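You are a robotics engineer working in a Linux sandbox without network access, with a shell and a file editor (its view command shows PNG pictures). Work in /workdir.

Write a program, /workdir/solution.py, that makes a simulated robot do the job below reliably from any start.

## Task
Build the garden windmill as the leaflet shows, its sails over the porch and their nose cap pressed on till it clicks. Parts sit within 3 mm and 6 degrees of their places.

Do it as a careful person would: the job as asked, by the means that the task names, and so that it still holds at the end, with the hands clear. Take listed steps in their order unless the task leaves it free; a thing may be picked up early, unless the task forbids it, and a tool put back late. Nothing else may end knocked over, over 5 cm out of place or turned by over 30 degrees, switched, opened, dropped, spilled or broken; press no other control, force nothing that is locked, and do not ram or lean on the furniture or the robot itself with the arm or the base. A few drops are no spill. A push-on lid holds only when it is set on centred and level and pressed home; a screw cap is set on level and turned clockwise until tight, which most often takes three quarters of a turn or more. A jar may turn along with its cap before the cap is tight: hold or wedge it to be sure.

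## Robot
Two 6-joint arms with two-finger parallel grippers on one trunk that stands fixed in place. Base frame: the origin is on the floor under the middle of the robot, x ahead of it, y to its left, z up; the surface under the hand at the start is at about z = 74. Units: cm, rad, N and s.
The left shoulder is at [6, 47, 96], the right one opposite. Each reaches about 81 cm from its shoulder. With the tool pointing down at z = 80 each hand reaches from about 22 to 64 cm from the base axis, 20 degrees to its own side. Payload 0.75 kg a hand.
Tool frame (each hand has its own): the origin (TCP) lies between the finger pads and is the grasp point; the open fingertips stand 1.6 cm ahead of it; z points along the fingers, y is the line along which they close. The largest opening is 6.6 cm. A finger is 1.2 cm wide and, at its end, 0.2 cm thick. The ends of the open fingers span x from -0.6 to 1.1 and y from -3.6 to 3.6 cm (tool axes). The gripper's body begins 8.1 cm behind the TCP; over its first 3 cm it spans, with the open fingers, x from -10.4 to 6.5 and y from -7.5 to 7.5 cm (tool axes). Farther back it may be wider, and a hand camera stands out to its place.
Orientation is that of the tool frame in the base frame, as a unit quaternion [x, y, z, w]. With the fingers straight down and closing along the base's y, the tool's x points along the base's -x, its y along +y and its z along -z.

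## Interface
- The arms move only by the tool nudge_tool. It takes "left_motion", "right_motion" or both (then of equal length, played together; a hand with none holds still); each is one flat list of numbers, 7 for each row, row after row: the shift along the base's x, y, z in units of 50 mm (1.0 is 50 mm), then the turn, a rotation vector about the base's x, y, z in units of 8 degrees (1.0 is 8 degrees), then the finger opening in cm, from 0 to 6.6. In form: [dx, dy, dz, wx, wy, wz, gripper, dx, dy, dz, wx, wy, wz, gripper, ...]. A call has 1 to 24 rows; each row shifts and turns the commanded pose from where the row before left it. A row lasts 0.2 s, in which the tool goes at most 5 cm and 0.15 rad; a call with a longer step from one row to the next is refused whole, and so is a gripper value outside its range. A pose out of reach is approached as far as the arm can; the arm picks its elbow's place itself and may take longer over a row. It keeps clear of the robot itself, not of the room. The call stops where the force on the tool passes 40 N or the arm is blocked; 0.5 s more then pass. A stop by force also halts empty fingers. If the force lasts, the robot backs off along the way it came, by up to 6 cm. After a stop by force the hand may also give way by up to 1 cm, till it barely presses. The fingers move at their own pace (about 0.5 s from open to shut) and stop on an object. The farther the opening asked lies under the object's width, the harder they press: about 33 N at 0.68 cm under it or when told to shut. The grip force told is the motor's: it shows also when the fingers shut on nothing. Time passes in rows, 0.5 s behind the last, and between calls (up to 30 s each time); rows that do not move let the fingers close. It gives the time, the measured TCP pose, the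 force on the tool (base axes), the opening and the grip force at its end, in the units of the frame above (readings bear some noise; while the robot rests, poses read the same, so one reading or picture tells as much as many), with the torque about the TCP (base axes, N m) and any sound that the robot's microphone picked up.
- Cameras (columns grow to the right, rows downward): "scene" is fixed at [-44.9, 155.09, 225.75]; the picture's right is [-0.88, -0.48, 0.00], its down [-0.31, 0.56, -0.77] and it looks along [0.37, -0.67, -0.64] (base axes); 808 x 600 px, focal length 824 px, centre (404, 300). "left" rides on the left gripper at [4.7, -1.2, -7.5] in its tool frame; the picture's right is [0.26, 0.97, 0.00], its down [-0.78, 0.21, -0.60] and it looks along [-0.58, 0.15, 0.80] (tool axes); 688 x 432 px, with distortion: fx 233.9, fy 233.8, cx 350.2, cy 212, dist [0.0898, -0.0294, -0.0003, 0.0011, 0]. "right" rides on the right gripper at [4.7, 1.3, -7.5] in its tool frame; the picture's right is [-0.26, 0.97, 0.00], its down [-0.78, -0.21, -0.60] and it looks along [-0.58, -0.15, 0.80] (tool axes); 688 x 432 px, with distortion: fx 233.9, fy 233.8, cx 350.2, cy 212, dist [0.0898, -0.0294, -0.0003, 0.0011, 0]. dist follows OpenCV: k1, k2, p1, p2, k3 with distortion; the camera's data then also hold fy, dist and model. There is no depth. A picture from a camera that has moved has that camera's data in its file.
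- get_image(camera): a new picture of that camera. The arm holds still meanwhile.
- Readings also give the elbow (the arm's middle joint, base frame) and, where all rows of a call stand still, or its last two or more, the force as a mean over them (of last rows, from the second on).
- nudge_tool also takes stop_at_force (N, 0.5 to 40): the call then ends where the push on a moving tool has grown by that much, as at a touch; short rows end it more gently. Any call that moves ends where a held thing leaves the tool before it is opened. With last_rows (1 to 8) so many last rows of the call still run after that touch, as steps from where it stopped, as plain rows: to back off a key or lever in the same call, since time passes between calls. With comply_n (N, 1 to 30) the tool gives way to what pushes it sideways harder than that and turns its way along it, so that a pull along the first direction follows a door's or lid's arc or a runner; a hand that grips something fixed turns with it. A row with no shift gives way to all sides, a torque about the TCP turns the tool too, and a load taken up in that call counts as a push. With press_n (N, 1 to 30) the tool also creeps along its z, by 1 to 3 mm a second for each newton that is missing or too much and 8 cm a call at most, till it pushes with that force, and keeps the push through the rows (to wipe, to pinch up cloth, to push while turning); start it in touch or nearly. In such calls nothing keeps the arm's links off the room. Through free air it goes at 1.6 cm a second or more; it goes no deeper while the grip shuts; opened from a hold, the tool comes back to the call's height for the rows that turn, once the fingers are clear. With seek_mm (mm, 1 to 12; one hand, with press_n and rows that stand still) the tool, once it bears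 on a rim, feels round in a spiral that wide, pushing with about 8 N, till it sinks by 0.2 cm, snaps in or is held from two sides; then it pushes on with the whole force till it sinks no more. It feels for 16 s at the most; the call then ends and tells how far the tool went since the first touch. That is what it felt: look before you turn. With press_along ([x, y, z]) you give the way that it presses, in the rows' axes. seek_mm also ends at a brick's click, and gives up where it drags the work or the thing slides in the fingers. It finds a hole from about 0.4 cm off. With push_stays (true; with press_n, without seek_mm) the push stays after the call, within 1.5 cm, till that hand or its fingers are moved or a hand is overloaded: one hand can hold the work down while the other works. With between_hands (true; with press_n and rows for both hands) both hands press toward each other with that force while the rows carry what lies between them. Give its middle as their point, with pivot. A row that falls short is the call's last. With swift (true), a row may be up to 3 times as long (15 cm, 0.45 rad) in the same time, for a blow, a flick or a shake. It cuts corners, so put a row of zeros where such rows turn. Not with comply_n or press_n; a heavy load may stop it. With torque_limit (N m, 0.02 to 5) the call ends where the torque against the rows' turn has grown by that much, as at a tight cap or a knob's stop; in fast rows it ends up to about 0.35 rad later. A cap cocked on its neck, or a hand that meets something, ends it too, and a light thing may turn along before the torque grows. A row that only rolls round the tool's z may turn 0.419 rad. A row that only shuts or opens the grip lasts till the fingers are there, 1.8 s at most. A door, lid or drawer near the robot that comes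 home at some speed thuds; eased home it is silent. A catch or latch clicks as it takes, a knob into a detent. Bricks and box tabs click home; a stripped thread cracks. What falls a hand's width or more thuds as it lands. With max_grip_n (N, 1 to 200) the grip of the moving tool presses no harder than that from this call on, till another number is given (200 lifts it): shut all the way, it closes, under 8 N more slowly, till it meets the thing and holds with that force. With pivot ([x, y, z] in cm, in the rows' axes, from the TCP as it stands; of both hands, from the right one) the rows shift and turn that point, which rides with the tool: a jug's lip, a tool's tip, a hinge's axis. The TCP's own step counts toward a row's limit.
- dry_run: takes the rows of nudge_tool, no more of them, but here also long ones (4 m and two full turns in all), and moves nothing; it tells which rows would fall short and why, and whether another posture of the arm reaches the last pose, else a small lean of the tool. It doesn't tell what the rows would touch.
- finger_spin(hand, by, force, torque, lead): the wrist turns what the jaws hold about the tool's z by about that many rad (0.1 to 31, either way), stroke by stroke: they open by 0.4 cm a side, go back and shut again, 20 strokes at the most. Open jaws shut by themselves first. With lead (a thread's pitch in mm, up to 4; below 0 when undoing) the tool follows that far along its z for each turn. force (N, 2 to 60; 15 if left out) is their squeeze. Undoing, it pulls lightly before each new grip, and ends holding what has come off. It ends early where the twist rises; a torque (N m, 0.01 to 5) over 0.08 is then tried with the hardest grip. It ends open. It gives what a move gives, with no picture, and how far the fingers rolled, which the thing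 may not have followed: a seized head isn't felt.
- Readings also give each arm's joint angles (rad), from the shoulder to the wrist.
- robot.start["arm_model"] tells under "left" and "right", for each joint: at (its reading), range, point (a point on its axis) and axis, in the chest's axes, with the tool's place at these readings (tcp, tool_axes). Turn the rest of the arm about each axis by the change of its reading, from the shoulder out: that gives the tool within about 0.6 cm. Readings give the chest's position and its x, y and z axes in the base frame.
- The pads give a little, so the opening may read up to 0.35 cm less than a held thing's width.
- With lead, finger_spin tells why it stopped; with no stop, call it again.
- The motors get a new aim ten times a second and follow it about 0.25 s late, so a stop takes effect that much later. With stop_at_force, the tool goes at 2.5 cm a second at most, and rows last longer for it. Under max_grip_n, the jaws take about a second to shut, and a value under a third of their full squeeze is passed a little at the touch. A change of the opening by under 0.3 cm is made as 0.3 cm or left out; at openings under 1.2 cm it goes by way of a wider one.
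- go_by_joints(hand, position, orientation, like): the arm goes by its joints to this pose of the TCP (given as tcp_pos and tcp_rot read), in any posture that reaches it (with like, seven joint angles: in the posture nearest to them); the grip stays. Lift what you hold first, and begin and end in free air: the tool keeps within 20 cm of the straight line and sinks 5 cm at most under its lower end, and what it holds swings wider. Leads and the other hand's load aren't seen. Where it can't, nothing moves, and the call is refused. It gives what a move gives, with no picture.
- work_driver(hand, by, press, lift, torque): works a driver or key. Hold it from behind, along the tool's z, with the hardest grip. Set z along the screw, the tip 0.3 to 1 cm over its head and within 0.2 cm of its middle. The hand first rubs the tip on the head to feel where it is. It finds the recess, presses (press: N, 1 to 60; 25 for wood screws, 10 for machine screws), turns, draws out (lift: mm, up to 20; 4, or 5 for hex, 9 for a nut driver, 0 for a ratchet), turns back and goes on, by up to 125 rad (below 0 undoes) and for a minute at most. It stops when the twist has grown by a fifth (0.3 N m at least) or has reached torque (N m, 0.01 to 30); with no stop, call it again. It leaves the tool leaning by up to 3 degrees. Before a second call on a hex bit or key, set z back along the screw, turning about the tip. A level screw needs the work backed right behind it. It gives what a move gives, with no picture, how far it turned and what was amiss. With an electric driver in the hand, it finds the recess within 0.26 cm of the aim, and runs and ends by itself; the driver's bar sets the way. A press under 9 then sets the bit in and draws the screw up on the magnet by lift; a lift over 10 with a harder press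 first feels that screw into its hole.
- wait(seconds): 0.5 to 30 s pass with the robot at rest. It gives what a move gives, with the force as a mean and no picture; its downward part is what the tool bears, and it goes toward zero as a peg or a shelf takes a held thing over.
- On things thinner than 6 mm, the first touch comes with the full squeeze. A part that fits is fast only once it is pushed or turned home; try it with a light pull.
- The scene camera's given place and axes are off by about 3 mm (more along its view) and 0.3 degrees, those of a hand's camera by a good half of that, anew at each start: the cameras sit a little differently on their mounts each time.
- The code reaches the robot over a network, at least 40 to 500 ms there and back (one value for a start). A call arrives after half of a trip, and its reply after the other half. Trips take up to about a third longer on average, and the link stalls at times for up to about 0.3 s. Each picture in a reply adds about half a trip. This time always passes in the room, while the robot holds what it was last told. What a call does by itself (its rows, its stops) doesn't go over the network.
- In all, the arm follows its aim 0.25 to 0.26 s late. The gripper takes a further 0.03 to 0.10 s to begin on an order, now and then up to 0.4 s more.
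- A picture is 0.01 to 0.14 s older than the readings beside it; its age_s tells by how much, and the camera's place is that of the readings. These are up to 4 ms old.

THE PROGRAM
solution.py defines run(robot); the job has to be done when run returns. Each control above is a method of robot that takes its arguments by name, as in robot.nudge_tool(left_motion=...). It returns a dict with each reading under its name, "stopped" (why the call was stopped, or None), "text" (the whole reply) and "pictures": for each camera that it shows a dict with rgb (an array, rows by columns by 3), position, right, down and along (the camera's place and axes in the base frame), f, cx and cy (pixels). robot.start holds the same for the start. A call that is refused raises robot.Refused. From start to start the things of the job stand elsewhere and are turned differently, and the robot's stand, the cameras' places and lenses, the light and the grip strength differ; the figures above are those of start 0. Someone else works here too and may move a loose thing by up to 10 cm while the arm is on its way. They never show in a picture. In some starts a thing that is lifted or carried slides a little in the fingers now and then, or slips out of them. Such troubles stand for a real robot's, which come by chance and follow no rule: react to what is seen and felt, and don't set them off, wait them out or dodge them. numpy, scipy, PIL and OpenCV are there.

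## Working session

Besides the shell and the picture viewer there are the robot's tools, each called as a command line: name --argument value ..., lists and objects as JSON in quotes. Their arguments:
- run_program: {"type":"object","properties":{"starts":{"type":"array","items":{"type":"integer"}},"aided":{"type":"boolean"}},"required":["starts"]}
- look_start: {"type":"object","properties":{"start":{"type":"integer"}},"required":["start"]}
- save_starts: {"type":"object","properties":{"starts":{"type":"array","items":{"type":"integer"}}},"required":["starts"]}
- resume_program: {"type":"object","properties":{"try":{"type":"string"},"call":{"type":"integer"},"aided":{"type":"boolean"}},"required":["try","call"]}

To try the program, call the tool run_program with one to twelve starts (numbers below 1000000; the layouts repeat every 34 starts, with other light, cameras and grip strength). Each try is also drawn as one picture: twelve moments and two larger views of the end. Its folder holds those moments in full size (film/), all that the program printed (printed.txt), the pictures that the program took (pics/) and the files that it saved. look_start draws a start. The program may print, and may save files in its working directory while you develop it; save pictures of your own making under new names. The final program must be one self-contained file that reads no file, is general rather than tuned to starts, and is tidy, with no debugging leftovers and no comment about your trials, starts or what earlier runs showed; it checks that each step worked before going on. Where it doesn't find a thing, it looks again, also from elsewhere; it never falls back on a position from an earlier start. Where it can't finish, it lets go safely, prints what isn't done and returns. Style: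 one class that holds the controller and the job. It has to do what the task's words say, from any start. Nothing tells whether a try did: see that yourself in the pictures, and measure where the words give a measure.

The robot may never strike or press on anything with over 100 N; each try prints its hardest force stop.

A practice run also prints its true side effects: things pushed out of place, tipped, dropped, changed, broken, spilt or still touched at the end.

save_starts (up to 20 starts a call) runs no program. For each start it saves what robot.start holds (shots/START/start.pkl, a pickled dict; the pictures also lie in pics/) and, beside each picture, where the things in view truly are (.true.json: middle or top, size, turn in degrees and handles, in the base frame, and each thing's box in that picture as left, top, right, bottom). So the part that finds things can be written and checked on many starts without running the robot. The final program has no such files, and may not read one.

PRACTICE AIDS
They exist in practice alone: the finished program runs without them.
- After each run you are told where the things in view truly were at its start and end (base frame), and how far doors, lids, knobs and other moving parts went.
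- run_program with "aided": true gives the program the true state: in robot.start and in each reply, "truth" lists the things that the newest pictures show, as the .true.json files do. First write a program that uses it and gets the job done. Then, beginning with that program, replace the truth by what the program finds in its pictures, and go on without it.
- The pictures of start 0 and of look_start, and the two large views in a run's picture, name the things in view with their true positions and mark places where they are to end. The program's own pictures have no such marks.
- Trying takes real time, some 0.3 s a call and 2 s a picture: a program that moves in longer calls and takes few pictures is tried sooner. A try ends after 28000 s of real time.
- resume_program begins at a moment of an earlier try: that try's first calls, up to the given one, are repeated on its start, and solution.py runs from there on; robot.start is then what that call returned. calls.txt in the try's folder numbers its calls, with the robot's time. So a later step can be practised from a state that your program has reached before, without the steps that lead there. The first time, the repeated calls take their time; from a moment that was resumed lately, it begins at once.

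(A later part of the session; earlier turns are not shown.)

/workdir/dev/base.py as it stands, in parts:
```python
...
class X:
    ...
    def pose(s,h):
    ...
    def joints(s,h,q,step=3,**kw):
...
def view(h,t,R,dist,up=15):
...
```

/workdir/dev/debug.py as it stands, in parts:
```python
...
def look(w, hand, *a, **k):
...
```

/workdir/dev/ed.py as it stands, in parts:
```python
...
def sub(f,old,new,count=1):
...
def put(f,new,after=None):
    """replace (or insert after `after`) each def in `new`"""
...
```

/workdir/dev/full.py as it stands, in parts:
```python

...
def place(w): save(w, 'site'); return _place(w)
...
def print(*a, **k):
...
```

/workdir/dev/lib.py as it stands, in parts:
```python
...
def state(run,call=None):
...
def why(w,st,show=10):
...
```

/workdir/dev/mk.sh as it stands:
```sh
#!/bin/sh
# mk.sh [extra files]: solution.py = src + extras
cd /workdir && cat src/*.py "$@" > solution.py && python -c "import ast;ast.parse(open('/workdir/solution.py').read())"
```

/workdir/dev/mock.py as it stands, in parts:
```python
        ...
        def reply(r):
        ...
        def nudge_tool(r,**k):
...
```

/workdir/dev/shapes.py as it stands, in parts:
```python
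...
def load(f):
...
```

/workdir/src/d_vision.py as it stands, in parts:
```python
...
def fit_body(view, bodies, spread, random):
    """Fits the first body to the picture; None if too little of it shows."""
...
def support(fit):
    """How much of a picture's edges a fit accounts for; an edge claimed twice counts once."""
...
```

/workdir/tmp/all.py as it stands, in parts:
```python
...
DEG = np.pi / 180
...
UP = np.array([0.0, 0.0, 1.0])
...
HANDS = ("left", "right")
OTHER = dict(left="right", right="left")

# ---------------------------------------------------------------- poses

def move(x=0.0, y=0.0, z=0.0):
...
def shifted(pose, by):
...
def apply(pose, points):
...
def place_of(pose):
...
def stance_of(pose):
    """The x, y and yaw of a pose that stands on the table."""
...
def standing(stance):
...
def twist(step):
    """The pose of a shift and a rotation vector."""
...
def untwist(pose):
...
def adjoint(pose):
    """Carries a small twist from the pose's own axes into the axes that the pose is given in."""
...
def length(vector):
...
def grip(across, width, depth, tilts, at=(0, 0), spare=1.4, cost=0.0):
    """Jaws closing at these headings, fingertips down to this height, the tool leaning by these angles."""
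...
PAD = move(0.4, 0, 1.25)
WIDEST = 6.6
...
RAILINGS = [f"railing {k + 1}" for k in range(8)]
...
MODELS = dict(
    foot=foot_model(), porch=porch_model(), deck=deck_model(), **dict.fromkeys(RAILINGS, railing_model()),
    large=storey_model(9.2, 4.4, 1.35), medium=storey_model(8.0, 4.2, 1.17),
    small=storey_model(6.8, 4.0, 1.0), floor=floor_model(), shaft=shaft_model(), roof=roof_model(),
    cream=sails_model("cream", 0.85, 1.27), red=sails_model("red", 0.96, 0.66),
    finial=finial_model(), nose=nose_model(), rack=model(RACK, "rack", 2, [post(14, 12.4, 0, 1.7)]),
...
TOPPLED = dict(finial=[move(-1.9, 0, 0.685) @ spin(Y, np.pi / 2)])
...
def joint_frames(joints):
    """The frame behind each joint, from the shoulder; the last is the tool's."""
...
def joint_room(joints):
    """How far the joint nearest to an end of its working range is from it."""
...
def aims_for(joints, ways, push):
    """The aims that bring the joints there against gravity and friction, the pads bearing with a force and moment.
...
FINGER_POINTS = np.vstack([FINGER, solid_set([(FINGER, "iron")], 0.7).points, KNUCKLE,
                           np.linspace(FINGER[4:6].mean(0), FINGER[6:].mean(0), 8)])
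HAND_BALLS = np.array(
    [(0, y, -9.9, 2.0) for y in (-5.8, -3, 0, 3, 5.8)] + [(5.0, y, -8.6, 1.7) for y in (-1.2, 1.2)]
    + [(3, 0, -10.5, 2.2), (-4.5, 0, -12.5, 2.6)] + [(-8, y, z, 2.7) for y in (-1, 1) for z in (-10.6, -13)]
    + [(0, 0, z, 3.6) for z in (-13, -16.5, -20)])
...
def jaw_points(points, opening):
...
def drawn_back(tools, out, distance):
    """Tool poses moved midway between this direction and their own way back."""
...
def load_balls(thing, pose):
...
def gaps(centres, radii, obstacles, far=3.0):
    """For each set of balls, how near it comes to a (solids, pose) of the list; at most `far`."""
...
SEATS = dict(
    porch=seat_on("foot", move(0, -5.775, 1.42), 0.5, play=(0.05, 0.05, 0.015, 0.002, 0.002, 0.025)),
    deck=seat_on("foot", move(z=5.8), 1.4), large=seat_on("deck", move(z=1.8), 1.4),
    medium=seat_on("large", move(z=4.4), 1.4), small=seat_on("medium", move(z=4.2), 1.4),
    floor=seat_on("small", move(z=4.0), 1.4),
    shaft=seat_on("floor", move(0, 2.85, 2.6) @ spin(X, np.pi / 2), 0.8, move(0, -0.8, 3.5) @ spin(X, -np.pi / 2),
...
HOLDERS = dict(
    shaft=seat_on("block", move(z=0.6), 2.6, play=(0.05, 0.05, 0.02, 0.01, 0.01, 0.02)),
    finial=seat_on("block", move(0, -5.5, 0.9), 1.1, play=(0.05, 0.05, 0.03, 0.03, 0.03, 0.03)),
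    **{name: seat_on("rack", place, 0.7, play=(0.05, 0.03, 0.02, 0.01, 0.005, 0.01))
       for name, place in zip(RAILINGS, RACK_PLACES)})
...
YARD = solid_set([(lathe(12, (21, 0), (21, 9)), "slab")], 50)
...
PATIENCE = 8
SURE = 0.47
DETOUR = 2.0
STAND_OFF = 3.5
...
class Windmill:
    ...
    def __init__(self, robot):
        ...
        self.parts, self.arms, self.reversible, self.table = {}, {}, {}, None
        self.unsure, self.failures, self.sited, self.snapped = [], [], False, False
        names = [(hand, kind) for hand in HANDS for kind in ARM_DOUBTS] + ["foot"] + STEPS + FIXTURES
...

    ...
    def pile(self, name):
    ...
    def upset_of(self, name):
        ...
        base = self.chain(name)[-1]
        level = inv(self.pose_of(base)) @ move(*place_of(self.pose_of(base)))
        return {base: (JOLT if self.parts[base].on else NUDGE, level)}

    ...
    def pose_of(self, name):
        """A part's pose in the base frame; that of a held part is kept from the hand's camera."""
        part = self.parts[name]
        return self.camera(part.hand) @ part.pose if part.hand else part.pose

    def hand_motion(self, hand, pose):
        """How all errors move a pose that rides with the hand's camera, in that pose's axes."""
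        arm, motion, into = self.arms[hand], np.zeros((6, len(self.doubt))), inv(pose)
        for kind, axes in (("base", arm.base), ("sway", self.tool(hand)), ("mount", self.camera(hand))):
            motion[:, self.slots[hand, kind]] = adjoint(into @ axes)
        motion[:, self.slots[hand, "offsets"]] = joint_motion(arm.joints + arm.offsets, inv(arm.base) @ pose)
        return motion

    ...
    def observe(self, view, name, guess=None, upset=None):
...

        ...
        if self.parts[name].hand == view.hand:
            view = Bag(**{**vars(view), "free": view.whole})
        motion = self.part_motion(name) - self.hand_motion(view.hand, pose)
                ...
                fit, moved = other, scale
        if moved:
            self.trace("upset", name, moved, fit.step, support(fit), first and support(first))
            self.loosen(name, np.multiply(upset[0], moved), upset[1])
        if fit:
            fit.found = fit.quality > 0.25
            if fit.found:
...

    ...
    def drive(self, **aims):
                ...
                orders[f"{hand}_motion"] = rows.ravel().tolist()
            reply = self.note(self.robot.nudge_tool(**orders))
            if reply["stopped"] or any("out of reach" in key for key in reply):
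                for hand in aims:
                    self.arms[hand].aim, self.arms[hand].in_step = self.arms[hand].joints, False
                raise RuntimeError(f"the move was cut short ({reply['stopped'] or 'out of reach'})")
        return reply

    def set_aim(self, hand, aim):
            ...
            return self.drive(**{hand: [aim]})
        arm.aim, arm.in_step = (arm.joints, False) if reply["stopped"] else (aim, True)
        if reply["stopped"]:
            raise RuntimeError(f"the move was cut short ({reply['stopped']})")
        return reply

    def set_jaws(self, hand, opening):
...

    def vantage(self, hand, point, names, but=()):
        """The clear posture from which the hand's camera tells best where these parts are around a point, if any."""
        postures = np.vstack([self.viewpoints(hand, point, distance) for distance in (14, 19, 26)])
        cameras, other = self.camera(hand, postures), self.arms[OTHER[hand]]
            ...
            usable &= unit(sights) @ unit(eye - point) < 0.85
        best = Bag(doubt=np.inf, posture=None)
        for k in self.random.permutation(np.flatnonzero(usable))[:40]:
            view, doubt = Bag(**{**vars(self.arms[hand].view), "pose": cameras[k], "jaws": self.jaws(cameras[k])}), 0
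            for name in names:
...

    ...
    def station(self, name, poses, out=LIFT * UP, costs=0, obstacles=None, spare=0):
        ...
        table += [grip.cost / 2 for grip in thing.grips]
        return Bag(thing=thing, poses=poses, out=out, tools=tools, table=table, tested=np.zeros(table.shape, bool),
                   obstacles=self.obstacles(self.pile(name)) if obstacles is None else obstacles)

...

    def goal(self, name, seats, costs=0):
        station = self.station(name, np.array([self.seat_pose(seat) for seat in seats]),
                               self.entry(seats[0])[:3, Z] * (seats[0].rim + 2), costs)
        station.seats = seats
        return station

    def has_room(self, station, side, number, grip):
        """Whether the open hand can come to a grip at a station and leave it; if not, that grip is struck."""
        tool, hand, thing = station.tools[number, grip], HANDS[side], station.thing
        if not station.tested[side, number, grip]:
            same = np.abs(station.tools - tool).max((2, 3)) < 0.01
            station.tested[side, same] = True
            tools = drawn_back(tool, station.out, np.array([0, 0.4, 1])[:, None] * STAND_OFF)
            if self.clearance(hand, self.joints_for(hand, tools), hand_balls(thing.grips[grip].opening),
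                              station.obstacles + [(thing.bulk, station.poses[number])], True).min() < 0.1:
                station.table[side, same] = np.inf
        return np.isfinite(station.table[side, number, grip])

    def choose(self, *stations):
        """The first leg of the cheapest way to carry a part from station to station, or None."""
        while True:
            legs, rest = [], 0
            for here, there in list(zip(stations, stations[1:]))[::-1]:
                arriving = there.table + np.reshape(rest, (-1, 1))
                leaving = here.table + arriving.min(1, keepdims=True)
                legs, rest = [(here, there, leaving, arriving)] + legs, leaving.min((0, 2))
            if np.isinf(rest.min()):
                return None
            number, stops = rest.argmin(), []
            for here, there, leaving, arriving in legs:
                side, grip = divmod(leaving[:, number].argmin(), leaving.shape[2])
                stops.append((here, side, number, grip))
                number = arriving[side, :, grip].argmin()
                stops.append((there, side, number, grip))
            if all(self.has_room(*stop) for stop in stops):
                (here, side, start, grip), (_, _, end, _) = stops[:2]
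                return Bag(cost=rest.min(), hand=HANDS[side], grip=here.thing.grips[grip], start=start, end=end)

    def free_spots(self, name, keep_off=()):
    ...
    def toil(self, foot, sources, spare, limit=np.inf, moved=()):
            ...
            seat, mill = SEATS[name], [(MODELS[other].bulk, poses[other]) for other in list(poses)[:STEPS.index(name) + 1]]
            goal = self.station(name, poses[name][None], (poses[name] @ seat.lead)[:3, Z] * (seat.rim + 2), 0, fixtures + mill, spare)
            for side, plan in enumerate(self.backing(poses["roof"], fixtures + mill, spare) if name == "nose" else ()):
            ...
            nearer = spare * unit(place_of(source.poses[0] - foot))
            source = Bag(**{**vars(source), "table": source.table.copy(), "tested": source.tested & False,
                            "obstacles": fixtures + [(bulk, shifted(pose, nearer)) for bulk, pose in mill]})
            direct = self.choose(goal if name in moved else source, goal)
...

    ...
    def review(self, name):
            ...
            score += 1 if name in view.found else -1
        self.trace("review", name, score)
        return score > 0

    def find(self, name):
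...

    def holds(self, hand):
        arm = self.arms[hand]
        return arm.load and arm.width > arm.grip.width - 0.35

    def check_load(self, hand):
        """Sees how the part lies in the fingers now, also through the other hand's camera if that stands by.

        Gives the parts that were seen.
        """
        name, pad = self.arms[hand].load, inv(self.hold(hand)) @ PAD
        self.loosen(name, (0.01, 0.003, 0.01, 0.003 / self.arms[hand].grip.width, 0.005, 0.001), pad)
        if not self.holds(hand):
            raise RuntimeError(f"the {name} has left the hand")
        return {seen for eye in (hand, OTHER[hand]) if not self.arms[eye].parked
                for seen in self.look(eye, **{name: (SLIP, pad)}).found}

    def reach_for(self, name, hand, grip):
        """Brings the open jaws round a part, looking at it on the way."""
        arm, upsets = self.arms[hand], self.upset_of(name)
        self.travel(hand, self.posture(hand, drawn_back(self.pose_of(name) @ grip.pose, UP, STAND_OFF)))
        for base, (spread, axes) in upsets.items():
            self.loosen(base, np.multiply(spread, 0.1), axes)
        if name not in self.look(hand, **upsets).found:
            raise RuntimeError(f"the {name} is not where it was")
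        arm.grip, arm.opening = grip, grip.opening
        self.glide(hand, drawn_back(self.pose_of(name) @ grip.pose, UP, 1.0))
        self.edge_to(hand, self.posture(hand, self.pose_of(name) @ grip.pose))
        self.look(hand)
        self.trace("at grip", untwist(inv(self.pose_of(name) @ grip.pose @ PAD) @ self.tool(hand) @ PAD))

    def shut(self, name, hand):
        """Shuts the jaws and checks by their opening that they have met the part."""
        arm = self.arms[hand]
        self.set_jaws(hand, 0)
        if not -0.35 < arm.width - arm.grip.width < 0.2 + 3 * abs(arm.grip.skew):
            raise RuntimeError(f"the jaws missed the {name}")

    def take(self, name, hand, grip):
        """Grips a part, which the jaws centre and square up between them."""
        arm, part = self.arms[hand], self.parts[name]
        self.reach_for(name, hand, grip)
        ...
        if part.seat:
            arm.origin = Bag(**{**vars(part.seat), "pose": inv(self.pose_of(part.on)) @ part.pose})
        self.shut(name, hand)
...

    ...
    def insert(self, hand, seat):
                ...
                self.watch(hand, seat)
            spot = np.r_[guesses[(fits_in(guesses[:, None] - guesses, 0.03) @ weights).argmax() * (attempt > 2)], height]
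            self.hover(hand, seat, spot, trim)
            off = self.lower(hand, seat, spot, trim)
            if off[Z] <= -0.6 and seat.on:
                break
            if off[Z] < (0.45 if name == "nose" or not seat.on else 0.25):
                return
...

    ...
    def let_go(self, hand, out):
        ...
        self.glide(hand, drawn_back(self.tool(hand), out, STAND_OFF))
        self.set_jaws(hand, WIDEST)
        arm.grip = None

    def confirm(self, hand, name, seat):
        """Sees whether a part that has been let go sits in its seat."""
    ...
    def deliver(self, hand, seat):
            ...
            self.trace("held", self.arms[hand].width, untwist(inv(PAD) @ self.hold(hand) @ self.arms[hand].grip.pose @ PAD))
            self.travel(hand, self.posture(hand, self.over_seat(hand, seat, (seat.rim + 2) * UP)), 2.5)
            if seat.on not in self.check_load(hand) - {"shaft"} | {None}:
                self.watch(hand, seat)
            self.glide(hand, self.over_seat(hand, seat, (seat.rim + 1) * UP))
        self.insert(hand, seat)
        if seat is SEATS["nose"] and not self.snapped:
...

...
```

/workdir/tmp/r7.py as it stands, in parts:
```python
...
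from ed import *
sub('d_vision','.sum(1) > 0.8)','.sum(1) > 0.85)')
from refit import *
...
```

```bash
cd /workdir && cat > tmp/d3.py <<'E'
import sys; sys.path.insert(0,'/workdir/dev')
from lib import *
R=[]
for f in sorted(glob.glob('/workdir/runs/036_*/v*.pkl')):
    a=pickle.load(open(f,'rb'))['arm']; push=np.array([0,0,MODELS[a.load].weight if a.load else 0,0,0,0])
    lo,hi=(a.aim-(aims_for(a.joints,s,push)-a.joints) for s in (1,-1))
    q=np.clip(a.joints,lo,hi); P=lambda q:place_of(joint_frames(q)[-1])
    R.append((length(P(q)-P(a.joints)),f[-12:-4],a.load))
R.sort(reverse=True); d=np.array([r[0] for r in R]); print(np.percentile(d,[50,90,99])); print([(round(a,2),b,c) for a,b,c in R[:25]])
E
python tmp/d3.py; cat runs/036_*/log.txt | grep "at grip" | tr -d '[]' | awk '{d=sqrt($4*$4+$5*$5+$6*$6); print int(d*10)/10}' | sort -n | uniq -c | tr '\n' ' '
```

```text
[0.06 0.25 2.02]
[(np.float64(4.33), '42/v0491', 'porch'), (np.float64(4.2), '42/v0177', 'porch'), (np.float64(4.18), '42/v0488', 'porch'), (np.float64(4.17), '36/v0939', 'shaft'), (np.float64(4.01), '42/v0174', 'porch'), (np.float64(3.99), '36/v0936', 'shaft'), (np.float64(3.81), '36/v0933', 'shaft'), (np.float64(3.66), '36/v0930', 'shaft'), (np.float64(3.47), '36/v0923', 'shaft'), (np.float64(3.35), '36/v0920', 'shaft'), (np.float64(3.21), '36/v0917', 'shaft'), (np.float64(3.06), '42/v0444', 'porch'), (np.float64(3.04), '36/v0914', 'shaft'), (np.float64(2.96), '42/v0746', 'porch'), (np.float64(2.91), '42/v0485', 'porch'), (np.float64(2.88), '42/v0168', 'porch'), (np.float64(2.87), '36/v0907', 'shaft'), (np.float64(2.87), '43/v0205', 'porch'), (np.float64(2.73), '42/v0482', 'porch'), (np.float64(2.72), '42/v0171', 'porch'), (np.float64(2.72), '36/v0904', 'shaft'), (np.float64(2.71), '42/v0743', 'porch'),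 (np.float64(2.6), '42/v0441', 'porch'), (np.float64(2.58), '43/v0201', 'porch'), (np.float64(2.53), '36/v0901', 'shaft')]
    175 0      89 0.1      10 0.2       1 0.3       1 1.5 
```

```bash
cd /workdir && cat > tmp/e1.py <<'E'
import sys; sys.path.insert(0,'/workdir/dev')
from ed import *
# ---- motion guard
put('f_motion','''
    def check_move(self, hands, reply):
        """Raises if a move was cut short, or if something holds a hand back that isn't meant to push."""
        if reply["stopped"] or any("out of reach" in key for key in reply):
            for arm in self.arms.values():
                arm.aim, arm.in_step = arm.joints, False
            raise RuntimeError(f"the move was cut short ({reply['stopped'] or 'out of reach'})")
        for hand in hands:
            arm = self.arms[hand]
            due = np.clip(arm.joints, *(arm.joints + arm.aim - self.aims(hand, arm.joints, way) for way in (1, -1)))
            if length(place_of(self.tool(hand, due) - self.tool(hand))) > 1.5 and not arm.push.any():
                arm.in_step = False
                raise RuntimeError(f"the {hand} hand has met something")
        return reply
''','aims')
sub('f_motion','''            reply = self.note(self.robot.nudge_tool(**orders))
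            if reply["stopped"] or any("out of reach" in key for key in reply):
                for hand in aims:
                    self.arms[hand].aim, self.arms[hand].in_step = self.arms[hand].joints, False
                raise RuntimeError(f"the move was cut short ({reply['stopped'] or 'out of reach'})")
''','''            reply = self.check_move(aims, self.note(self.robot.nudge_tool(**orders)))
''')
sub('f_motion','''        arm.aim, arm.in_step = (arm.joints, False) if reply["stopped"] else (aim, True)
        if reply["stopped"]:
            raise RuntimeError(f"the move was cut short ({reply['stopped']})")
        return reply
''','''        arm.aim, arm.in_step = aim, True
        return self.check_move([hand], reply)
''')
# ---- jaws
put('g_plan','''
    def open_wide(self, hand, *postures):
        """Opens empty jaws, for the camera's sake, as far as they stay clear here and in these postures."""
        if not self.arms[hand].grip:
            postures, obstacles = np.array([self.arms[hand].joints, *postures]), self.obstacles()
            self.set_jaws(hand, max(np.linspace(WIDEST, 1.6, 6), key=lambda opening: min(
                0.8, *self.clearance(hand, postures, hand_balls(opening), obstacles))))

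    def travel(self, hand, goal, pace=3.5):
        self.open_wide(hand, goal)
        self.follow(hand, self.route(hand, goal), pace)
        self.open_wide(hand)
''','route')
sub('h_job','''        self.set_jaws(hand, WIDEST)
        arm.grip = None
''','''        arm.grip = None
        self.open_wide(hand)
''')
# ---- watcher's sweep
sub('g_plan','''    def vantage(self, hand, point, names, but=()):
        """The clear posture from which the hand's camera tells best where these parts are around a point, if any."""
''','''    def vantage(self, hand, point, names, but=(), sweep=np.zeros(3)):
        """The clear posture from which the hand's camera tells best where these parts are around a point, if any.

        It leaves the other hand and its load room to move by `sweep`.
        """
''')
sub('g_plan','''        best = Bag(doubt=np.inf, posture=None)
''','''        for share in (0.5, 1) if other.load and len(postures) else ():
            nearer = self.joints_for(hand, shifted(self.tool(hand, postures), -share * sweep))
            usable &= self.clearance(hand, nearer, hand_balls(WIDEST), [(MODELS[other.load].bulk, self.pose_of(other.load))]) > 2
        best = Bag(doubt=np.inf, posture=None)
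''')
# ---- stations
sub('g_plan','return Bag(thing=thing, poses=poses, out=out, tools=tools,','return Bag(thing=thing, poses=poses, out=out, spare=spare, tools=tools,')
put('g_plan','''
    def goal(self, name, seats, costs=0):
        station = self.station(name, np.array([self.seat_pose(seat) for seat in seats]),
                               self.entry(seats[0])[:3, :3] @ seats[0].start, costs)
        station.seats = seats
        return station

    def has_room(self, station, side, number, grip):
        """Whether the hand can come to a grip at a station, shut and leave it; if not, that grip is struck."""
        tool, hand, thing = station.tools[number, grip], HANDS[side], station.thing
        if not station.tested[side, number, grip]:
            same = np.abs(station.tools - tool).max((2, 3)) < 0.01
            station.tested[side, same] = True
            postures = self.joints_for(hand, drawn_back(tool, station.out, np.array([0, 0.4, 1])[:, None] * STAND_OFF))
            tests = ((postures, thing.grips[grip].opening, [(thing.bulk, station.poses[number])]),
                     (postures[:1], thing.grips[grip].width, []))
            if any(self.clearance(hand, some, hand_balls(opening, station.spare), station.obstacles + own, True).min() < 0.1
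                   for some, opening, own in tests):
                station.table[side, same] = np.inf
        return np.isfinite(station.table[side, number, grip])

    def free_spots(self, name, keep_off=()):
        """The station of the places where a part may wait: its holder, or clear spots of the table."""
        holders = [HOLDERS[name]] if name in HOLDERS else []
        if name in RAILINGS or name == "shaft":
            return self.goal(name, holders + [SEATS[other] for other in RAILINGS if name in RAILINGS and not self.mounted(other)])
        rest = TOPPLED[name][0] if holders else np.eye(4)
        poses = standing(self.random.uniform((22, -55, -np.pi), (64, 55, np.pi), (2500, 3)))
        balls = load_balls(MODELS[name], rest)
        balls = balls[np.unique((balls[:, :2] / 1.5).round(), axis=0, return_index=True)[1]]
        centres = apply(poses, balls[:, :3] * (1, 1, 0))
        gap = gaps(centres, balls[:, 3], self.obstacles([name]) + [(YARD, pose) for pose in (self.pose_of("foot"), *keep_off)], 5)
        clear = np.flatnonzero((gap > 1.8) & self.on_table(centres, 8 if holders else 3).all(1))[:300]
        if not holders and not len(clear):
            raise RuntimeError(f"there is no room for the {name}")
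        costs = 2 * np.exp(-gap[clear] / 2) + 0.01 * length(place_of(poses[clear] - self.pose_of(name)))
        return self.goal(name, holders + [spot_at(pose @ rest) for pose in poses[clear]], np.r_[[-3.0] * len(holders), costs])
''')
sub('g_plan','''(poses[name] @ seat.lead)[:3, Z] * (seat.rim + 2), 0''','''(poses[name] @ seat.lead)[:3, :3] @ seat.start, 0''')
put('c_arm','''
def hand_balls(opening, spare=0):
    """Centres and radii of balls that stand for the gripper and a margin round it, in the tool's axes."""
    fingers = jaw_points(FINGER_POINTS, opening)
    return np.vstack([np.c_[fingers, (0.06 + 0.02 * spare) * (1.55 - fingers[:, Z])], HAND_BALLS + (0, 0, 0, 0.5 + 0.15 * spare)])
''')
put('e_belief','''
def seat_on(base, pose, rim, lead=np.eye(4), aside=(0, 0), yields=False, play=(0.025, 0.025, 0.015, 0.002, 0.002, 0.012)):
    """A part's place on another.

    The part comes in against the z of `lead`, which are axes on it, from a start that may lie aside, and may first
    touch `rim` short of its place. A base that yields tips under a light push. `play` is how loosely the part sits.
    """
    return Bag(on=base, pose=pose, rim=rim, lead=lead, start=np.r_[aside, rim + 2], yields=yields, play=play)


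def spot_at(pose):
    return seat_on(None, pose, 0.1, level_axes(pose), play=(0.3, 0.3, 0.02, 0.002, 0.002, 0.05))
''')
put('a_geom','''
def level_axes(pose):
    """The base frame's axes at a pose's place, given from that pose."""
    return inv(pose) @ move(*place_of(pose))
''','yaw_of')
sub('e_belief','''        level = inv(self.pose_of(base)) @ move(*place_of(self.pose_of(base)))
        return {base: (JOLT if self.parts[base].on else NUDGE, level)}''','''        return {base: (JOLT if self.parts[base].on else NUDGE, level_axes(self.pose_of(base)))}''')
sub('e_belief','0.5, play=(0.05, 0.05, 0.015','0.5, aside=(0, -1.8), play=(0.05, 0.05, 0.015')
# ---- far search
put('d_vision','''
def far_fit(view, bodies, noise, upset, least, random):
    """The move of the first body, by up to several times an upset, that accounts for clearly more edges, or None."""
    (thing, pose), (spread, axes), found = bodies[0], upset, None
    for step in random.normal(size=(60, 6)) * spread * (3, 3, 3, 2, 2, 2):
        jump = axes @ twist(step) @ inv(axes)
        root = adjoint(inv(jump) @ axes) * spread
        fit = fit_body(view, [(thing, pose @ jump)] + bodies[1:], noise + root @ root.T, random)
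        if fit and fit.quality > 0.35 and fit.quality * support(fit) > least:
            least, found = fit.quality * support(fit), jump @ twist(fit.step)
    return found
''','support')
sub('e_belief','''        if moved:
''','''        part = self.parts[name]
        if upset and (part.hand or part.on) and fit and fit.quality <= FOUND:
            jump = far_fit(view, bodies, spread, upset, 2 * fit.quality * support(fit) + 10, self.random)
            if jump is not None:
                self.trace("jump", name, untwist(inv(upset[1]) @ jump @ upset[1]))
                part.pose = part.pose @ jump
                self.loosen(name, np.multiply(upset[0], 2), inv(jump) @ upset[1])
                return self.observe(view, name)
        if moved:
''')
sub('e_belief','fit.found = fit.quality > 0.25','fit.found = fit.quality > FOUND')
sub('e_belief','SURE = 0.47','FOUND = 0.25\nSURE = 0.47')
sub('e_belief','self.unsure, self.failures, self.sited, self.snapped = [], [], False, False','self.unsure, self.failures, self.reviewed, self.sited, self.snapped = [], [], None, False, False')
sub('h_job','''        self.trace("review", name, score)
''','''        self.trace("review", name, score)
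        self.reviewed = name if score > 0 else None
''')
put('h_job','''
    def holds(self, hand):
        return self.arms[hand].load and self.arms[hand].width > 0.2

    def check_load(self, hand):
        """Sees how the part lies in the fingers now, also through the other hand's camera if that stands by.

        Gives the parts that were seen well. A hand's own camera sees a flat part edge on, which tells little.
        """
        arm, seen = self.arms[hand], set()
        if not self.holds(hand):
            raise RuntimeError(f"the {arm.load} has left the hand")
        self.loosen(arm.load, (0.01, 0.003, 0.01, 0.003 / arm.grip.width, 0.005, 0.001), inv(self.hold(hand)) @ PAD)
        for eye in (OTHER[hand], hand):
            if eye == hand and arm.grip.width < 0.6:
                seen |= set(self.look(eye).found) - {arm.load}
            elif not self.arms[eye].parked:
                seen |= set(self.look(eye, **{arm.load: (SLIP, inv(self.hold(hand)) @ PAD)}).found)
        return seen

    def reach_for(self, name, hand, grip):
        """Brings the open jaws round a part, looking at it on the way."""
        arm, upsets = self.arms[hand], self.upset_of(name)
        self.travel(hand, self.posture(hand, drawn_back(self.pose_of(name) @ grip.pose, UP, STAND_OFF)))
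        for base, (spread, axes) in upsets.items():
            self.loosen(base, np.multiply(spread, 0.1), axes)
        if name not in self.look(hand, **upsets).found and name != self.reviewed:
            raise RuntimeError(f"the {name} is not where it was")
        arm.grip, self.reviewed = grip, None
        self.set_jaws(hand, grip.opening)
        self.glide(hand, drawn_back(self.pose_of(name) @ grip.pose, UP, 1.0))
        self.edge_to(hand, self.posture(hand, self.pose_of(name) @ grip.pose))
        self.look(hand)
        self.trace("at grip", untwist(inv(self.pose_of(name) @ grip.pose @ PAD) @ self.tool(hand) @ PAD))
        if length(place_of((self.pose_of(name) @ grip.pose - self.tool(hand)) @ PAD)) > 0.5:
            raise RuntimeError(f"the jaws did not get round the {name}")

    def watch(self, hand, seat):
        """Brings the other hand's camera to where it sees the held part meet its seat."""
        name = self.arms[hand].load
        posture = self.vantage(OTHER[hand], place_of(self.entry(seat)), [name, seat.on or name],
                               sweep=place_of(self.seat_pose(seat) - self.pose_of(name)))
        if posture is not None:
            self.travel(OTHER[hand], posture)
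            seen = self.check_load(hand)
            if seat.on and not seen & set(self.pile(self.chain(seat.on)[-1])):
                self.unsure.append(seat.on)
                raise RuntimeError(f"the {seat.on} is not where it was")

    def lower(self, hand, seat, spot, trim):
        """Feels toward the seat in short steps, which press only lightly, till the part stops or its base gives way."""
        name, start, stalls = self.arms[hand].load, self.entry(seat), 0
        off = self.off_seat(name, seat)
        while stalls < 2 and off[Z] > (0.14 if seat.yields else 0.04):
            aside = spot[:2] + np.clip(off[:2] - spot[:2], -0.25, 0.25) * (off[Z] < min(seat.rim, 1.2) - 0.25)
            depth = max(off[Z] - (0.25 if seat.yields else 0.35), 0 if seat.yields else -0.1) - 0.15 * stalls
            self.edge_to(hand, self.posture(hand, self.over_seat(hand, seat, np.r_[aside, depth] + trim)))
            if seat.yields and self.off_seat(name, seat)[Z] < seat.rim - 0.15:
                for base in self.chain(seat.on):
                    self.loosen(base, (0.015, 0.015, 0.04, 0.01, 0.01, 0.005))
                self.check_load(hand)
            before, off = off, self.off_seat(name, seat)
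            stalls = stalls + 1 if before[Z] - off[Z] < 0.1 else 0
            self.trace("lower", off, place_of(inv(start) @ self.entry(seat)))
            if place_of(inv(start) @ self.entry(seat))[Z] < -0.25:
                break
        if not seat.yields:
            self.check_load(hand)
        return self.off_seat(name, seat)

    def hold_serves(self, hand, seat):
        """Whether the hand can take its part into a seat as it lies in the fingers now."""
        arm = self.arms[hand]
        posture = self.joints_for(hand, self.over_seat(hand, seat, np.zeros(3))[None])
        return joint_room(posture) > -0.08 and self.clearance(hand, posture, hand_balls(arm.width), self.obstacles([arm.load]), True) > -0.3
''')
sub('h_job','''            spot = np.r_[guesses[''','''            if self.arms[hand].origin and not self.hold_serves(hand, seat):
                raise RuntimeError(f"the {name} has slid too far in the fingers")
            spot = np.r_[guesses[''')
sub('h_job','''            if off[Z] <= -0.6 and seat.on:
                break
''','')
sub('h_job','''self.over_seat(hand, seat, (seat.rim + 2) * UP)), 2.5)
            if seat.on not in self.check_load(hand) - {"shaft"} | {None}:
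                self.watch(hand, seat)
            self.glide(hand, self.over_seat(hand, seat, (seat.rim + 1) * UP))
''','''self.over_seat(hand, seat, seat.start)), 2.5)
            if not {name, seat.on or name} <= self.check_load(hand) or seat.on == "shaft":
                self.watch(hand, seat)
            self.glide(hand, self.over_seat(hand, seat, np.r_[0.25 * seat.start[:2], seat.rim + 1]))
''')
E
python tmp/e1.py && dev/mk.sh dev/debug.py dev/full.py && cat dev/mockall.sh && time dev/mockall.sh 8 7 2 13
```

```text
#!/bin/sh
# mockall.sh [layouts]: two at a time
cd /workdir; [ $# = 0 ] && set -- $(seq 0 33)
echo "$@" | tr ' ' '\n' | xargs -P 2 -n 1 timeout 900 python dev/mock.py 2>&1 | grep -v '\^\^' | cut -c1-420 > tmp/mock.txt; sort -n tmp/mock.txt
2 calls 714 60s carries 21 slides 0 missing ['nose', 'finial'] ["711 TROUBLE Trouble with the nose: no hand can take the nose to its place. ['advance']", "711 TROUBLE Trouble with the nose: no hand can take the nose to its place. ['advance']"] 8
7 calls 669 142s carries 19 slides 0 missing ['nose', 'finial'] ["666 TROUBLE Trouble with the nose: no hand can take the nose to its place. ['advance']", "666 TROUBLE Trouble with the nose: no hand can take the nose to its place. ['advance']"] 8
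8 calls 58 40s carries 2 slides 0 missing ['cream', 'red', 'nose', 'finial'] ["57 TROUBLE Trouble with the railing 2: no hand can take the railing 2 to its place. ['advance']", "57 TROUBLE Trouble with the railing 2: no hand can take the railing 2 to its place. ['advance']"] 8
13 calls 4 101s carries 0 slides 0 missing ['cream', 'red', 'nose', 'finial'] ["0 TROUBLE Trouble with the porch: no hand can take the porch to its place. ['advance']", "0 TROUBLE Trouble with the porch: no hand can take the porch to its place. ['advance']"] 8
real	3m23.218s
user	5m40.191s
sys	0m3.038s
```

```bash
cd /workdir && sed -i 's/(postures\[:1\], thing.grips\[grip\].width, \[\]))/(postures[:1], thing.grips[grip].width + 0.4, []))/' src/g_plan.py && dev/mk.sh dev/debug.py dev/full.py && time dev/mockall.sh 8 7 2 13
```

```text
2 calls 850 48s carries 23 slides 3 missing [] [] 0
7 calls 770 46s carries 21 slides 1 missing [] [] 0
8 calls 217 29s carries 7 slides 1 missing ['cream', 'red', 'nose', 'finial'] ["215 TROUBLE Trouble with the railing 2: no hand can take the railing 2 to its place. ['advance']", "215 TROUBLE Trouble with the railing 2: no hand can take the railing 2 to its place. ['advance']"] 8
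13 calls 855 60s carries 23 slides 5 missing [] [] 0
real	1m46.332s
user	3m1.775s
sys	0m1.385s
```

```bash
cd /workdir && grep -E " site | plan " runs/mock_start8/log.txt | cut -c1-150; cat > tmp/g1.py <<'E'
exec(open('/workdir/dev/lib.py').read())
w=state('mock_8'); n='railing 2'
print(stance_of(w.pose_of('foot')),stance_of(w.pose_of('rack')),place_of(w.pose_of(n)),place_of(w.seat_pose(SEATS[n])), stance_of(w.pose_of('leaflet')))
why(w,w.source(n),6); why(w,w.goal(n,[SEATS[n]]),14)
E
python tmp/g1.py
```

```text
0 ===== site cpu 1
0 site [57.2   4.04 -0.32] [array([39.,  5.,  0.])] ['porch', 'floor'] 20.34
0 plan porch to None skew 0.00 left 0.60 2.60 0.17
26 plan floor to None skew 0.00 right 0.37 3.70 -0.00
65 site [39.   5.   0.1] [] [] 12.90
65 plan porch to None skew 0.00 left 3.32 1.85 0.50
88 plan porch to foot skew 0.00 right 0.68 2.60 0.50
116 plan deck to foot skew 0.00 left 0.14 3.00 -0.17
143 plan railing 1 to deck skew 0.00 left 0.48 0.50 0.34
178 plan railing 8 to deck skew 0.00 left 0.12 0.50 -0.17
[39.   5.   0.1] [37.93 24.39 -1.55] [32.91 20.8  75.  ] [44.94  0.11 80.6 ] [74.41 -4.89 -1.42]
left 1 w 0.5 tilt 10 cost 0.22 self 0.68 [-0.84  0.48  1.86  0.14  0.93  0.62]
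left 0 w 0.5 tilt 10 cost 0.40 self 0.68 [-0.69  0.35  2.11 -0.25  0.58 -2.08]
left 1 w 0.5 tilt 0 cost 0.45 self 0.68 [-0.78  0.41  1.98 -0.    0.75  0.78]
left 0 w 0.5 tilt 0 cost 0.46 self 0.68 [-0.76  0.4   2.   -0.    0.74 -2.35]
left 0 w 0.5 tilt 20 cost 0.69 self 0.68 [-0.89  0.57  1.74  0.23  1.12  0.53]
left 0 w 0.5 tilt 30 cost 0.78 deck -0.67 [-0.94  0.67  1.61  0.3   1.31  0.47]
right 0 w 0.5 tilt -20 cost 0.16 self 0.68 [ 0.88  0.8   1.08  0.    0.92 -0.  ]
right 0 w 0.5 tilt -30 cost 0.31 self 0.68 [ 0.88  0.7   1.32  0.    0.6  -0.  ]
right 0 w 0.5 tilt -10 cost 0.88 self 0.68 [ 0.88  0.97  0.73  0.    1.27 -0.  ]
left 0 w 5.4 tilt -20 cost 0.91 self 0.38 [-0.9   0.8   1.08  0.09  0.93 -0.26]
left 0 w 5.4 tilt -30 cost 1.04 self 0.38 [-0.92  0.7   1.32  0.19  0.62 -0.36]
left 0 w 5.4 tilt 30 cost 1.41 self 0.38 [-0.92  0.68  1.36  0.2   0.6   2.77]
left 0 w 5.4 tilt -10 cost 1.55 self 0.38 [-0.89  0.96  0.74  0.04  1.27 -0.21]
left 0 w 5.4 tilt 20 cost 1.80 self 0.38 [-0.9   0.77  1.14  0.09  0.89  2.88]
left 0 w 5.4 tilt -40 cost 1.93 self 0.38 [-0.93  0.64  1.5   0.47  0.35 -0.63]
left 0 w 5.4 tilt 40 cost 2.09 self 0.38 [-0.93  0.63  1.54  0.51  0.33  2.47]
```

```bash
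cd /workdir && cat > tmp/g1.py <<'E'
exec(open('/workdir/dev/lib.py').read())
w=state('mock_8'); n='railing 2'
def show(st):
  for k in range(len(st.poses)):
    print(k,place_of(st.poses[k]),*[[(G.width>1)*100+round(np.arcsin(G.pose[Z,X])/DEG) for g,G in enumerate(st.thing.grips) if np.isfinite(st.table[h,k,g]) and w.has_room(st,h,k,g)] for h in (0,1)])
show(w.free_spots(n)); show(w.source(n))
print(w.choose(w.source(n),w.free_spots(n),w.goal(n,[SEATS[n]])) is not None)
E
python tmp/g1.py
```

```text
0 [32.92 20.77 75.  ] [0, 10, -10, 20, -20, -30, -40, 0, 10, -10, 20, -20, 30, -30, 40, 100, 110, 90, 120, 80, 130, 70, 140, 60, 100, 110, 90, 80, 70, 60] []
1 [44.94  0.11 80.6 ] [] [-10, -20, -30]
2 [46.66  5.75 80.6 ] [0, 10, 20, 30, 40, 0, -10, -20, -30, -40, 100, 110, 120, 130, 140, 100, 90, 80, 70, 60] [-40, 30, 40, 140, 60]
3 [43.89 10.95 80.6 ] [0, 10, -10, -20, -30, 100, 110, 90, 120, 80, 130, 70, 140, 60, 100, 110, 90, 120, 80, 130, 70, 140, 60] [140, 70, 60]
4 [38.25 12.66 80.6 ] [0, 10, -10, 20, -20, 30, -30, 40, -40, 0, 10, -10, 20, -20, 30, -30, 40, -40, 100, 110, 90, 120, 80, 130, 70, 60, 100, 110, 90, 120, 80, 130, 70, 140] [130, 140, 60]
5 [33.05  9.89 80.6 ] [0, 10, -10, 20, -20, 30, -30, 40, -40, 0, 10, -10, 20, -20, 30, -30, 40, -40, 100, 110, 90, 120, 80, 130, 70, 100, 110, 90, 120, 130] [20, 30, 40, -20, -30, -40]
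6 [31.33  4.25 80.6 ] [0, 10, -10, 20, -20, -30, -40, 0, 10, -10, 20, -20, 30, 40] [0, 10, 20, 30, 40, 0, -10, -20, -30, -40]
0 [32.91 20.8  75.  ] [0, 10, -10, 20, -20, -30, -40, 0, 10, -10, 20, -20, 30, -30, 40, 100, 110, 90, 120, 80, 130, 70, 140, 60, 100, 110, 90, 80, 70, 60] []
1 [32.91 20.8  75.  ] [0, 10, -10, 20, -20, 30, -30, 40, 0, 10, -10, 20, -20, -30, -40, 100, 110, 90, 80, 70, 60, 100, 110, 90, 120, 80, 130, 70, 140, 60] []
False
```

```bash
cd /workdir && cat > tmp/e1.py <<'E'
import sys; sys.path.insert(0,'/workdir/dev')
from ed import *
sub('g_plan','''        if name in RAILINGS or name == "shaft":
            return self.goal(name, holders + [SEATS[other] for other in RAILINGS if name in RAILINGS and not self.mounted(other)])
''','''        holders += [SEATS[other] for other in RAILINGS if name in RAILINGS and not self.mounted(other)]
        holders = [changed(seat, pose=seat.pose @ like) for seat in holders for like in MODELS[name].likes]
        if name in RAILINGS or name == "shaft":
            return self.goal(name, holders)
''')
sub('a_geom','''# ---------------------------------------------------------------- poses
''','''def changed(bag, **changes):
    return Bag(**{**vars(bag), **changes})


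# ---------------------------------------------------------------- poses
''')
sub('e_belief','Bag(**{**vars(view), "free": view.whole})','changed(view, free=view.whole)')
sub('g_plan','Bag(**{**vars(self.arms[hand].view), "pose": cameras[k], "jaws": self.jaws(cameras[k])})','changed(self.arms[hand].view, pose=cameras[k], jaws=self.jaws(cameras[k]))')
sub('g_plan','''Bag(**{**vars(source), "table": source.table.copy(), "tested": source.tested & False,
                            "obstacles": fixtures + [(bulk, shifted(pose, nearer)) for bulk, pose in mill]})''','''changed(source, table=source.table.copy(), tested=source.tested & False,
                             obstacles=fixtures + [(bulk, shifted(pose, nearer)) for bulk, pose in mill])''')
sub('h_job','Bag(**{**vars(part.seat), "pose": inv(self.pose_of(part.on)) @ part.pose})','changed(part.seat, pose=inv(self.pose_of(part.on)) @ part.pose)')
E
python tmp/e1.py && dev/mk.sh dev/debug.py dev/full.py && python dev/det.py | head -8 | cut -c1-150; (dev/mockall.sh > tmp/mockall.txt 2>&1 &)
```

```text
18 8.2 ['porch [ 0.2 -0.4  0. ] -180']
24 8.5 ['porch [0.1 0.1 0. ] -180']
28 8.3 ['lying']
red      [0.7  0.36 0.53] worst [ 0.6   0.29  0.45 33.  ] [ 0.63  0.34  0.46 25.  ] false [ 0.37  0.09  0.33 28.  ] [0.38 0.09 0.33 8.  ]
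leaflet  [0.99 0.44 0.78] worst [ 0.55  0.37  0.36 30.  ] [ 0.63  0.38  0.44 19.  ] false [ 1.13  0.63  0.82 15.  ] [1.14 0.6  0.84 1.  ]
deck     [0.58 0.32 0.42] worst [ 0.48  0.29  0.33 25.  ] [ 0.48  0.23  0.36 19.  ] false [ 0.04  0.02  0.03 20.  ] [ 0.1   0.14  0.04 30.  ]
rack     [0.73 0.39 0.53] worst [ 0.59  0.19  0.5  24.  ] [0.61 0.3  0.46 0.  ] false [ 0.24  0.08  0.2  23.  ] [ 0.55  0.31  0.4  19.  ]
cream    [0.83 0.38 0.64] worst [ 0.75  0.35  0.58 25.  ] [ 0.77  0.3   0.61 10.  ] false [0.37 0.14 0.3  0.  ] [0.42 0.21 0.31 6.  ]
```

```bash
cd /workdir && sleep 570; cat tmp/mock.txt | wc -l
```

```text
0
```

```bash
cd /workdir && for i in $(seq 57); do [ -s tmp/mockall.txt ] && break; sleep 10; done; sed 's/missing \[\] \[\] 0//; s/calls //; s/carries/c/; s/slides/s/' tmp/mockall.txt | tr '\n' '|'
```

```text
0 873 50s c 24 s 3 |1 907 50s c 25 s 4 |2 852 47s c 23 s 3 |3 139 49s c 3 s 5 missing ['cream', 'red', 'nose', 'finial'] ["138 TROUBLE Trouble with the deck: no hand can take the deck to its place. ['advance']", "138 TROUBLE Trouble with the deck: no hand can take the deck to its place. ['advance']"] 8|4 854 45s c 23 s 3 |5 837 53s c 22 s 4 |6 904 59s c 24 s 4 |7 768 46s c 21 s 1 |8 873 42s c 25 s 1 |9 873 44s c 23 s 5 |10 824 90s c 29 s 1 missing [] ["724 TROUBLE Trouble with the nose: there is no clear way. ['advance', '<genexpr>', 'carry', 'park', 'travel', 'route']", "724 TROUBLE Trouble with the nose: there is no clear way. ['advance', '<genexpr>', 'carry', 'park', 'travel', 'route']"] 6|11 835 58s c 24 s 1 |12 890 43s c 25 s 3 |13 838 55s c 23 s 4 |14 814 43s c 22 s 3 |15 847 44s c 24 s 1 |16 910 59s c 24 s 6 |17 839 36s c 23 s 2 |18 839 57s c 23 s 2 |19 843 58s c 22 s 4 |20 192 150s c 7 s 1 missing ['cream', 'red', 'nose', 'finial'] ["191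 TROUBLE Trouble with the railing 8: no hand can take the railing 8 to its place. ['advance']", "191 TROUBLE Trouble with the railing 8: no hand can take the railing 8 to its place. ['advance']"] 8|21 825 43s c 22 s 4 |22 880 70s c 24 s 4 |23 826 67s c 22 s 5 |24 964 62s c 28 s 4 missing [] ["46 TROUBLE Trouble with the foot: no hand can take the cream away. ['place_foot', 'set_aside']"] 1|25 799 34s c 21 s 4 |26 856 35s c 23 s 4 |27 851 37s c 23 s 3 |28 809 38s c 22 s 2 |29 894 57s c 26 s 2 |30 853 56s c 23 s 3 |31 865 47s c 24 s 4 |32 887 35s c 24 s 4 |33 846 32s c 23 s 3 |
```

```bash
cd /workdir && for s in 3 20 10; do grep -E " site \[| plan " runs/mock_start$s/log.txt | awk -v s=$s 's!=10 || $1>600 || /site/' | cut -c1-170; done; cat >> dev/lib.py <<'E'
def grips(w,st):
  for k in range(min(len(st.poses),4)):
    print(k,place_of(st.poses[k]),*[[(G.width,round(np.arcsin(G.pose[Z,X])/DEG)) for g,G in enumerate(st.thing.grips) if np.isfinite(st.table[h,k,g]) and w.has_room(st,h,k,g)][:12] for h in (0,1)])
E
cat > tmp/g1.py <<'E'
exec(open('/workdir/dev/lib.py').read())
for s,n in ((3,'deck'),(20,'railing 8')):
    w=state('mock_%d'%s); print(stance_of(w.pose_of('foot')),stance_of(w.pose_of('rack')),place_of(w.pose_of(n)))
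    why(w,w.source(n),5); why(w,w.goal(n,[SEATS[n]]),5)
w=state('mock_10',724)
for h,a in w.arms.items(): print(h,a.joints,a.opening,a.parked,w.clearance(h,a.joints[None],w.body(h),w.obstacles()),[(n,w.clearance(h,a.joints[None],w.body(h),[(MODELS[n].bulk,w.pose_of(n))],True)) for n in ('red','cream','roof','leaflet')])
E
python tmp/g1.py
```

```text
0 site [ 55.11 -17.13   1.19] [array([ 48.  , -22.  ,   4.19])] ['floor', 'cream'] 29.86
0 plan floor to None skew 0.00 right 1.00 3.70 0.17
25 plan cream to None skew 0.00 right 0.69 2.80 0.17
112 site [ 47.99 -21.99  -2.  ] [] [] 19.92
112 plan porch to foot skew 0.00 right 0.46 2.60 0.17
0 site [45.95 -1.02  0.39] [array([30.  , -1.  ,  0.35])] ['porch', 'floor', 'nose'] 37.03
0 plan porch to None skew 0.00 left 0.60 1.85 0.17
25 plan floor to None skew 0.00 right 0.65 3.70 0.17
48 plan nose to None skew 0.00 right 0.44 2.00 0.17
86 site [30.   -1.    0.34] [] [] 26.67
86 plan porch to None skew 0.00 left 2.55 1.85 0.50
111 plan porch to foot skew 0.00 right 0.78 2.60 -0.50
137 plan deck to foot skew 0.00 left 0.13 3.00 -0.17
164 plan railing 1 to deck skew 0.00 left 1.77 5.40 -0.34
0 site [ 43.1  -12.41  -1.76] [array([ 39. , -10. ,  -1.4])] ['floor'] 18.85
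38 site [39.01 -9.99 -1.29] [] [] 11.86
640 plan red to shaft skew 0.00 right 0.16 2.80 -0.00
696 plan nose to None skew 0.00 right 4.92 2.00 0.34
724 plan nose to shaft skew 0.00 left 1.23 2.00 -0.64
724 plan nose to shaft skew 0.00 left 1.32 2.00 0.50
724 plan nose to shaft skew 0.00 left 1.49 2.00 0.50
724 plan nose to shaft skew 0.00 left 1.43 2.00 -0.64
724 plan nose to shaft skew 0.00 left 1.50 2.00 -0.64
724 plan nose to shaft skew 0.00 left 2.02 2.00 0.50
724 plan nose to shaft skew 0.00 left 1.33 2.00 -0.64
788 plan finial to roof skew 0.00 right 0.64 1.40 0.64
[ 47.99 -21.99  -2.  ] [45.89  3.65  1.45] [64.2   8.23 74.  ]
left 1 w 3.0 tilt 50 cost 1.84 rack -1.06 [-0.74  1.13  0.91  1.01  0.62  1.73]
left 0 w 3.0 tilt 50 cost 1.91 rack -1.06 [-0.74  1.13  0.91  1.01  0.62  1.73]
left 3 w 3.0 tilt -60 cost 2.04 rack -0.29 [-0.76  1.13  0.99  1.43  0.62 -1.81]
left 2 w 3.0 tilt 50 cost 2.11 rack -1.06 [-0.74  1.13  0.91  1.01  0.62  1.73]
left 1 w 3.0 tilt 60 cost 2.15 rack -3.59 [-0.76  1.14  1.01  1.45  0.62  1.3 ]
right 0 w 3.0 tilt 0 cost 0.03 self 0.25 [ 0.54  0.61  1.44  0.    1.09 -2.17]
right 0 w 3.0 tilt 0 cost 0.03 self 0.25 [0.53 0.62 1.42 0.   1.1  0.96]
right 0 w 3.0 tilt 0 cost 0.03 self 0.25 [ 0.54  0.63  1.41  0.    1.11 -0.6 ]
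right 0 w 3.0 tilt 10 cost 0.03 self 0.25 [ 0.61  0.56  1.55 -0.18  0.95 -2.  ]
right 0 w 3.0 tilt -10 cost 0.03 self 0.25 [ 0.59  0.56  1.53 -0.18  0.97  1.12]
[30.   -1.    0.34] [24.02 18.78  1.81] [18.24 21.   75.01]
left 0 w 0.5 tilt 0 cost 0.56 - -2.73 [-1.13  0.22  2.33 -0.    0.59  0.2 ]
left 1 w 0.5 tilt 30 cost 0.70 - -2.41 [-1.19  0.52  1.92  0.08  1.23  0.1 ]
left 0 w 5.4 tilt 20 cost 1.08 - -1.03 [-0.89  0.3   2.25 -0.45  0.79 -0.77]
left 1 w 5.4 tilt 20 cost 1.16 - -3.69 [-1.4   0.24  2.37  0.6   0.65  1.  ]
left 1 w 5.4 tilt -10 cost 1.16 - -2.18 [-1.02  0.23  2.31 -0.27  0.67  2.11]
right 0 w 0.5 tilt 0 cost 0.01 self 0.68 [1.08 0.46 1.66 0.   1.02 1.52]
right 0 w 0.5 tilt 0 cost 0.01 self 0.68 [ 1.09  0.46  1.66  0.    1.02 -1.6 ]
right 0 w 0.5 tilt 10 cost 0.03 self 0.68 [ 1.18  0.46  1.66 -0.2   1.03 -1.41]
right 0 w 0.5 tilt -10 cost 0.03 self 0.68 [ 1.16  0.46  1.66 -0.2   1.03  1.71]
right 0 w 0.5 tilt -10 cost 0.03 self 0.68 [ 1.01  0.47  1.65  0.2   1.05 -1.79]
left [ 0.   -0.45  1.9  -0.    1.2  -0.  ] 6.6 True [3.] [('red', array([3.])), ('cream', array([3.])), ('roof', array([3.])), ('leaflet', array([3.]))]
right [ 1.23  1.08  0.72 -0.15  1.66 -0.45] 6.6 False [1.5] [('red', array([1.5])), ('cream', array([1.5])), ('roof', array([1.5])), ('leaflet', array([1.5]))]
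```

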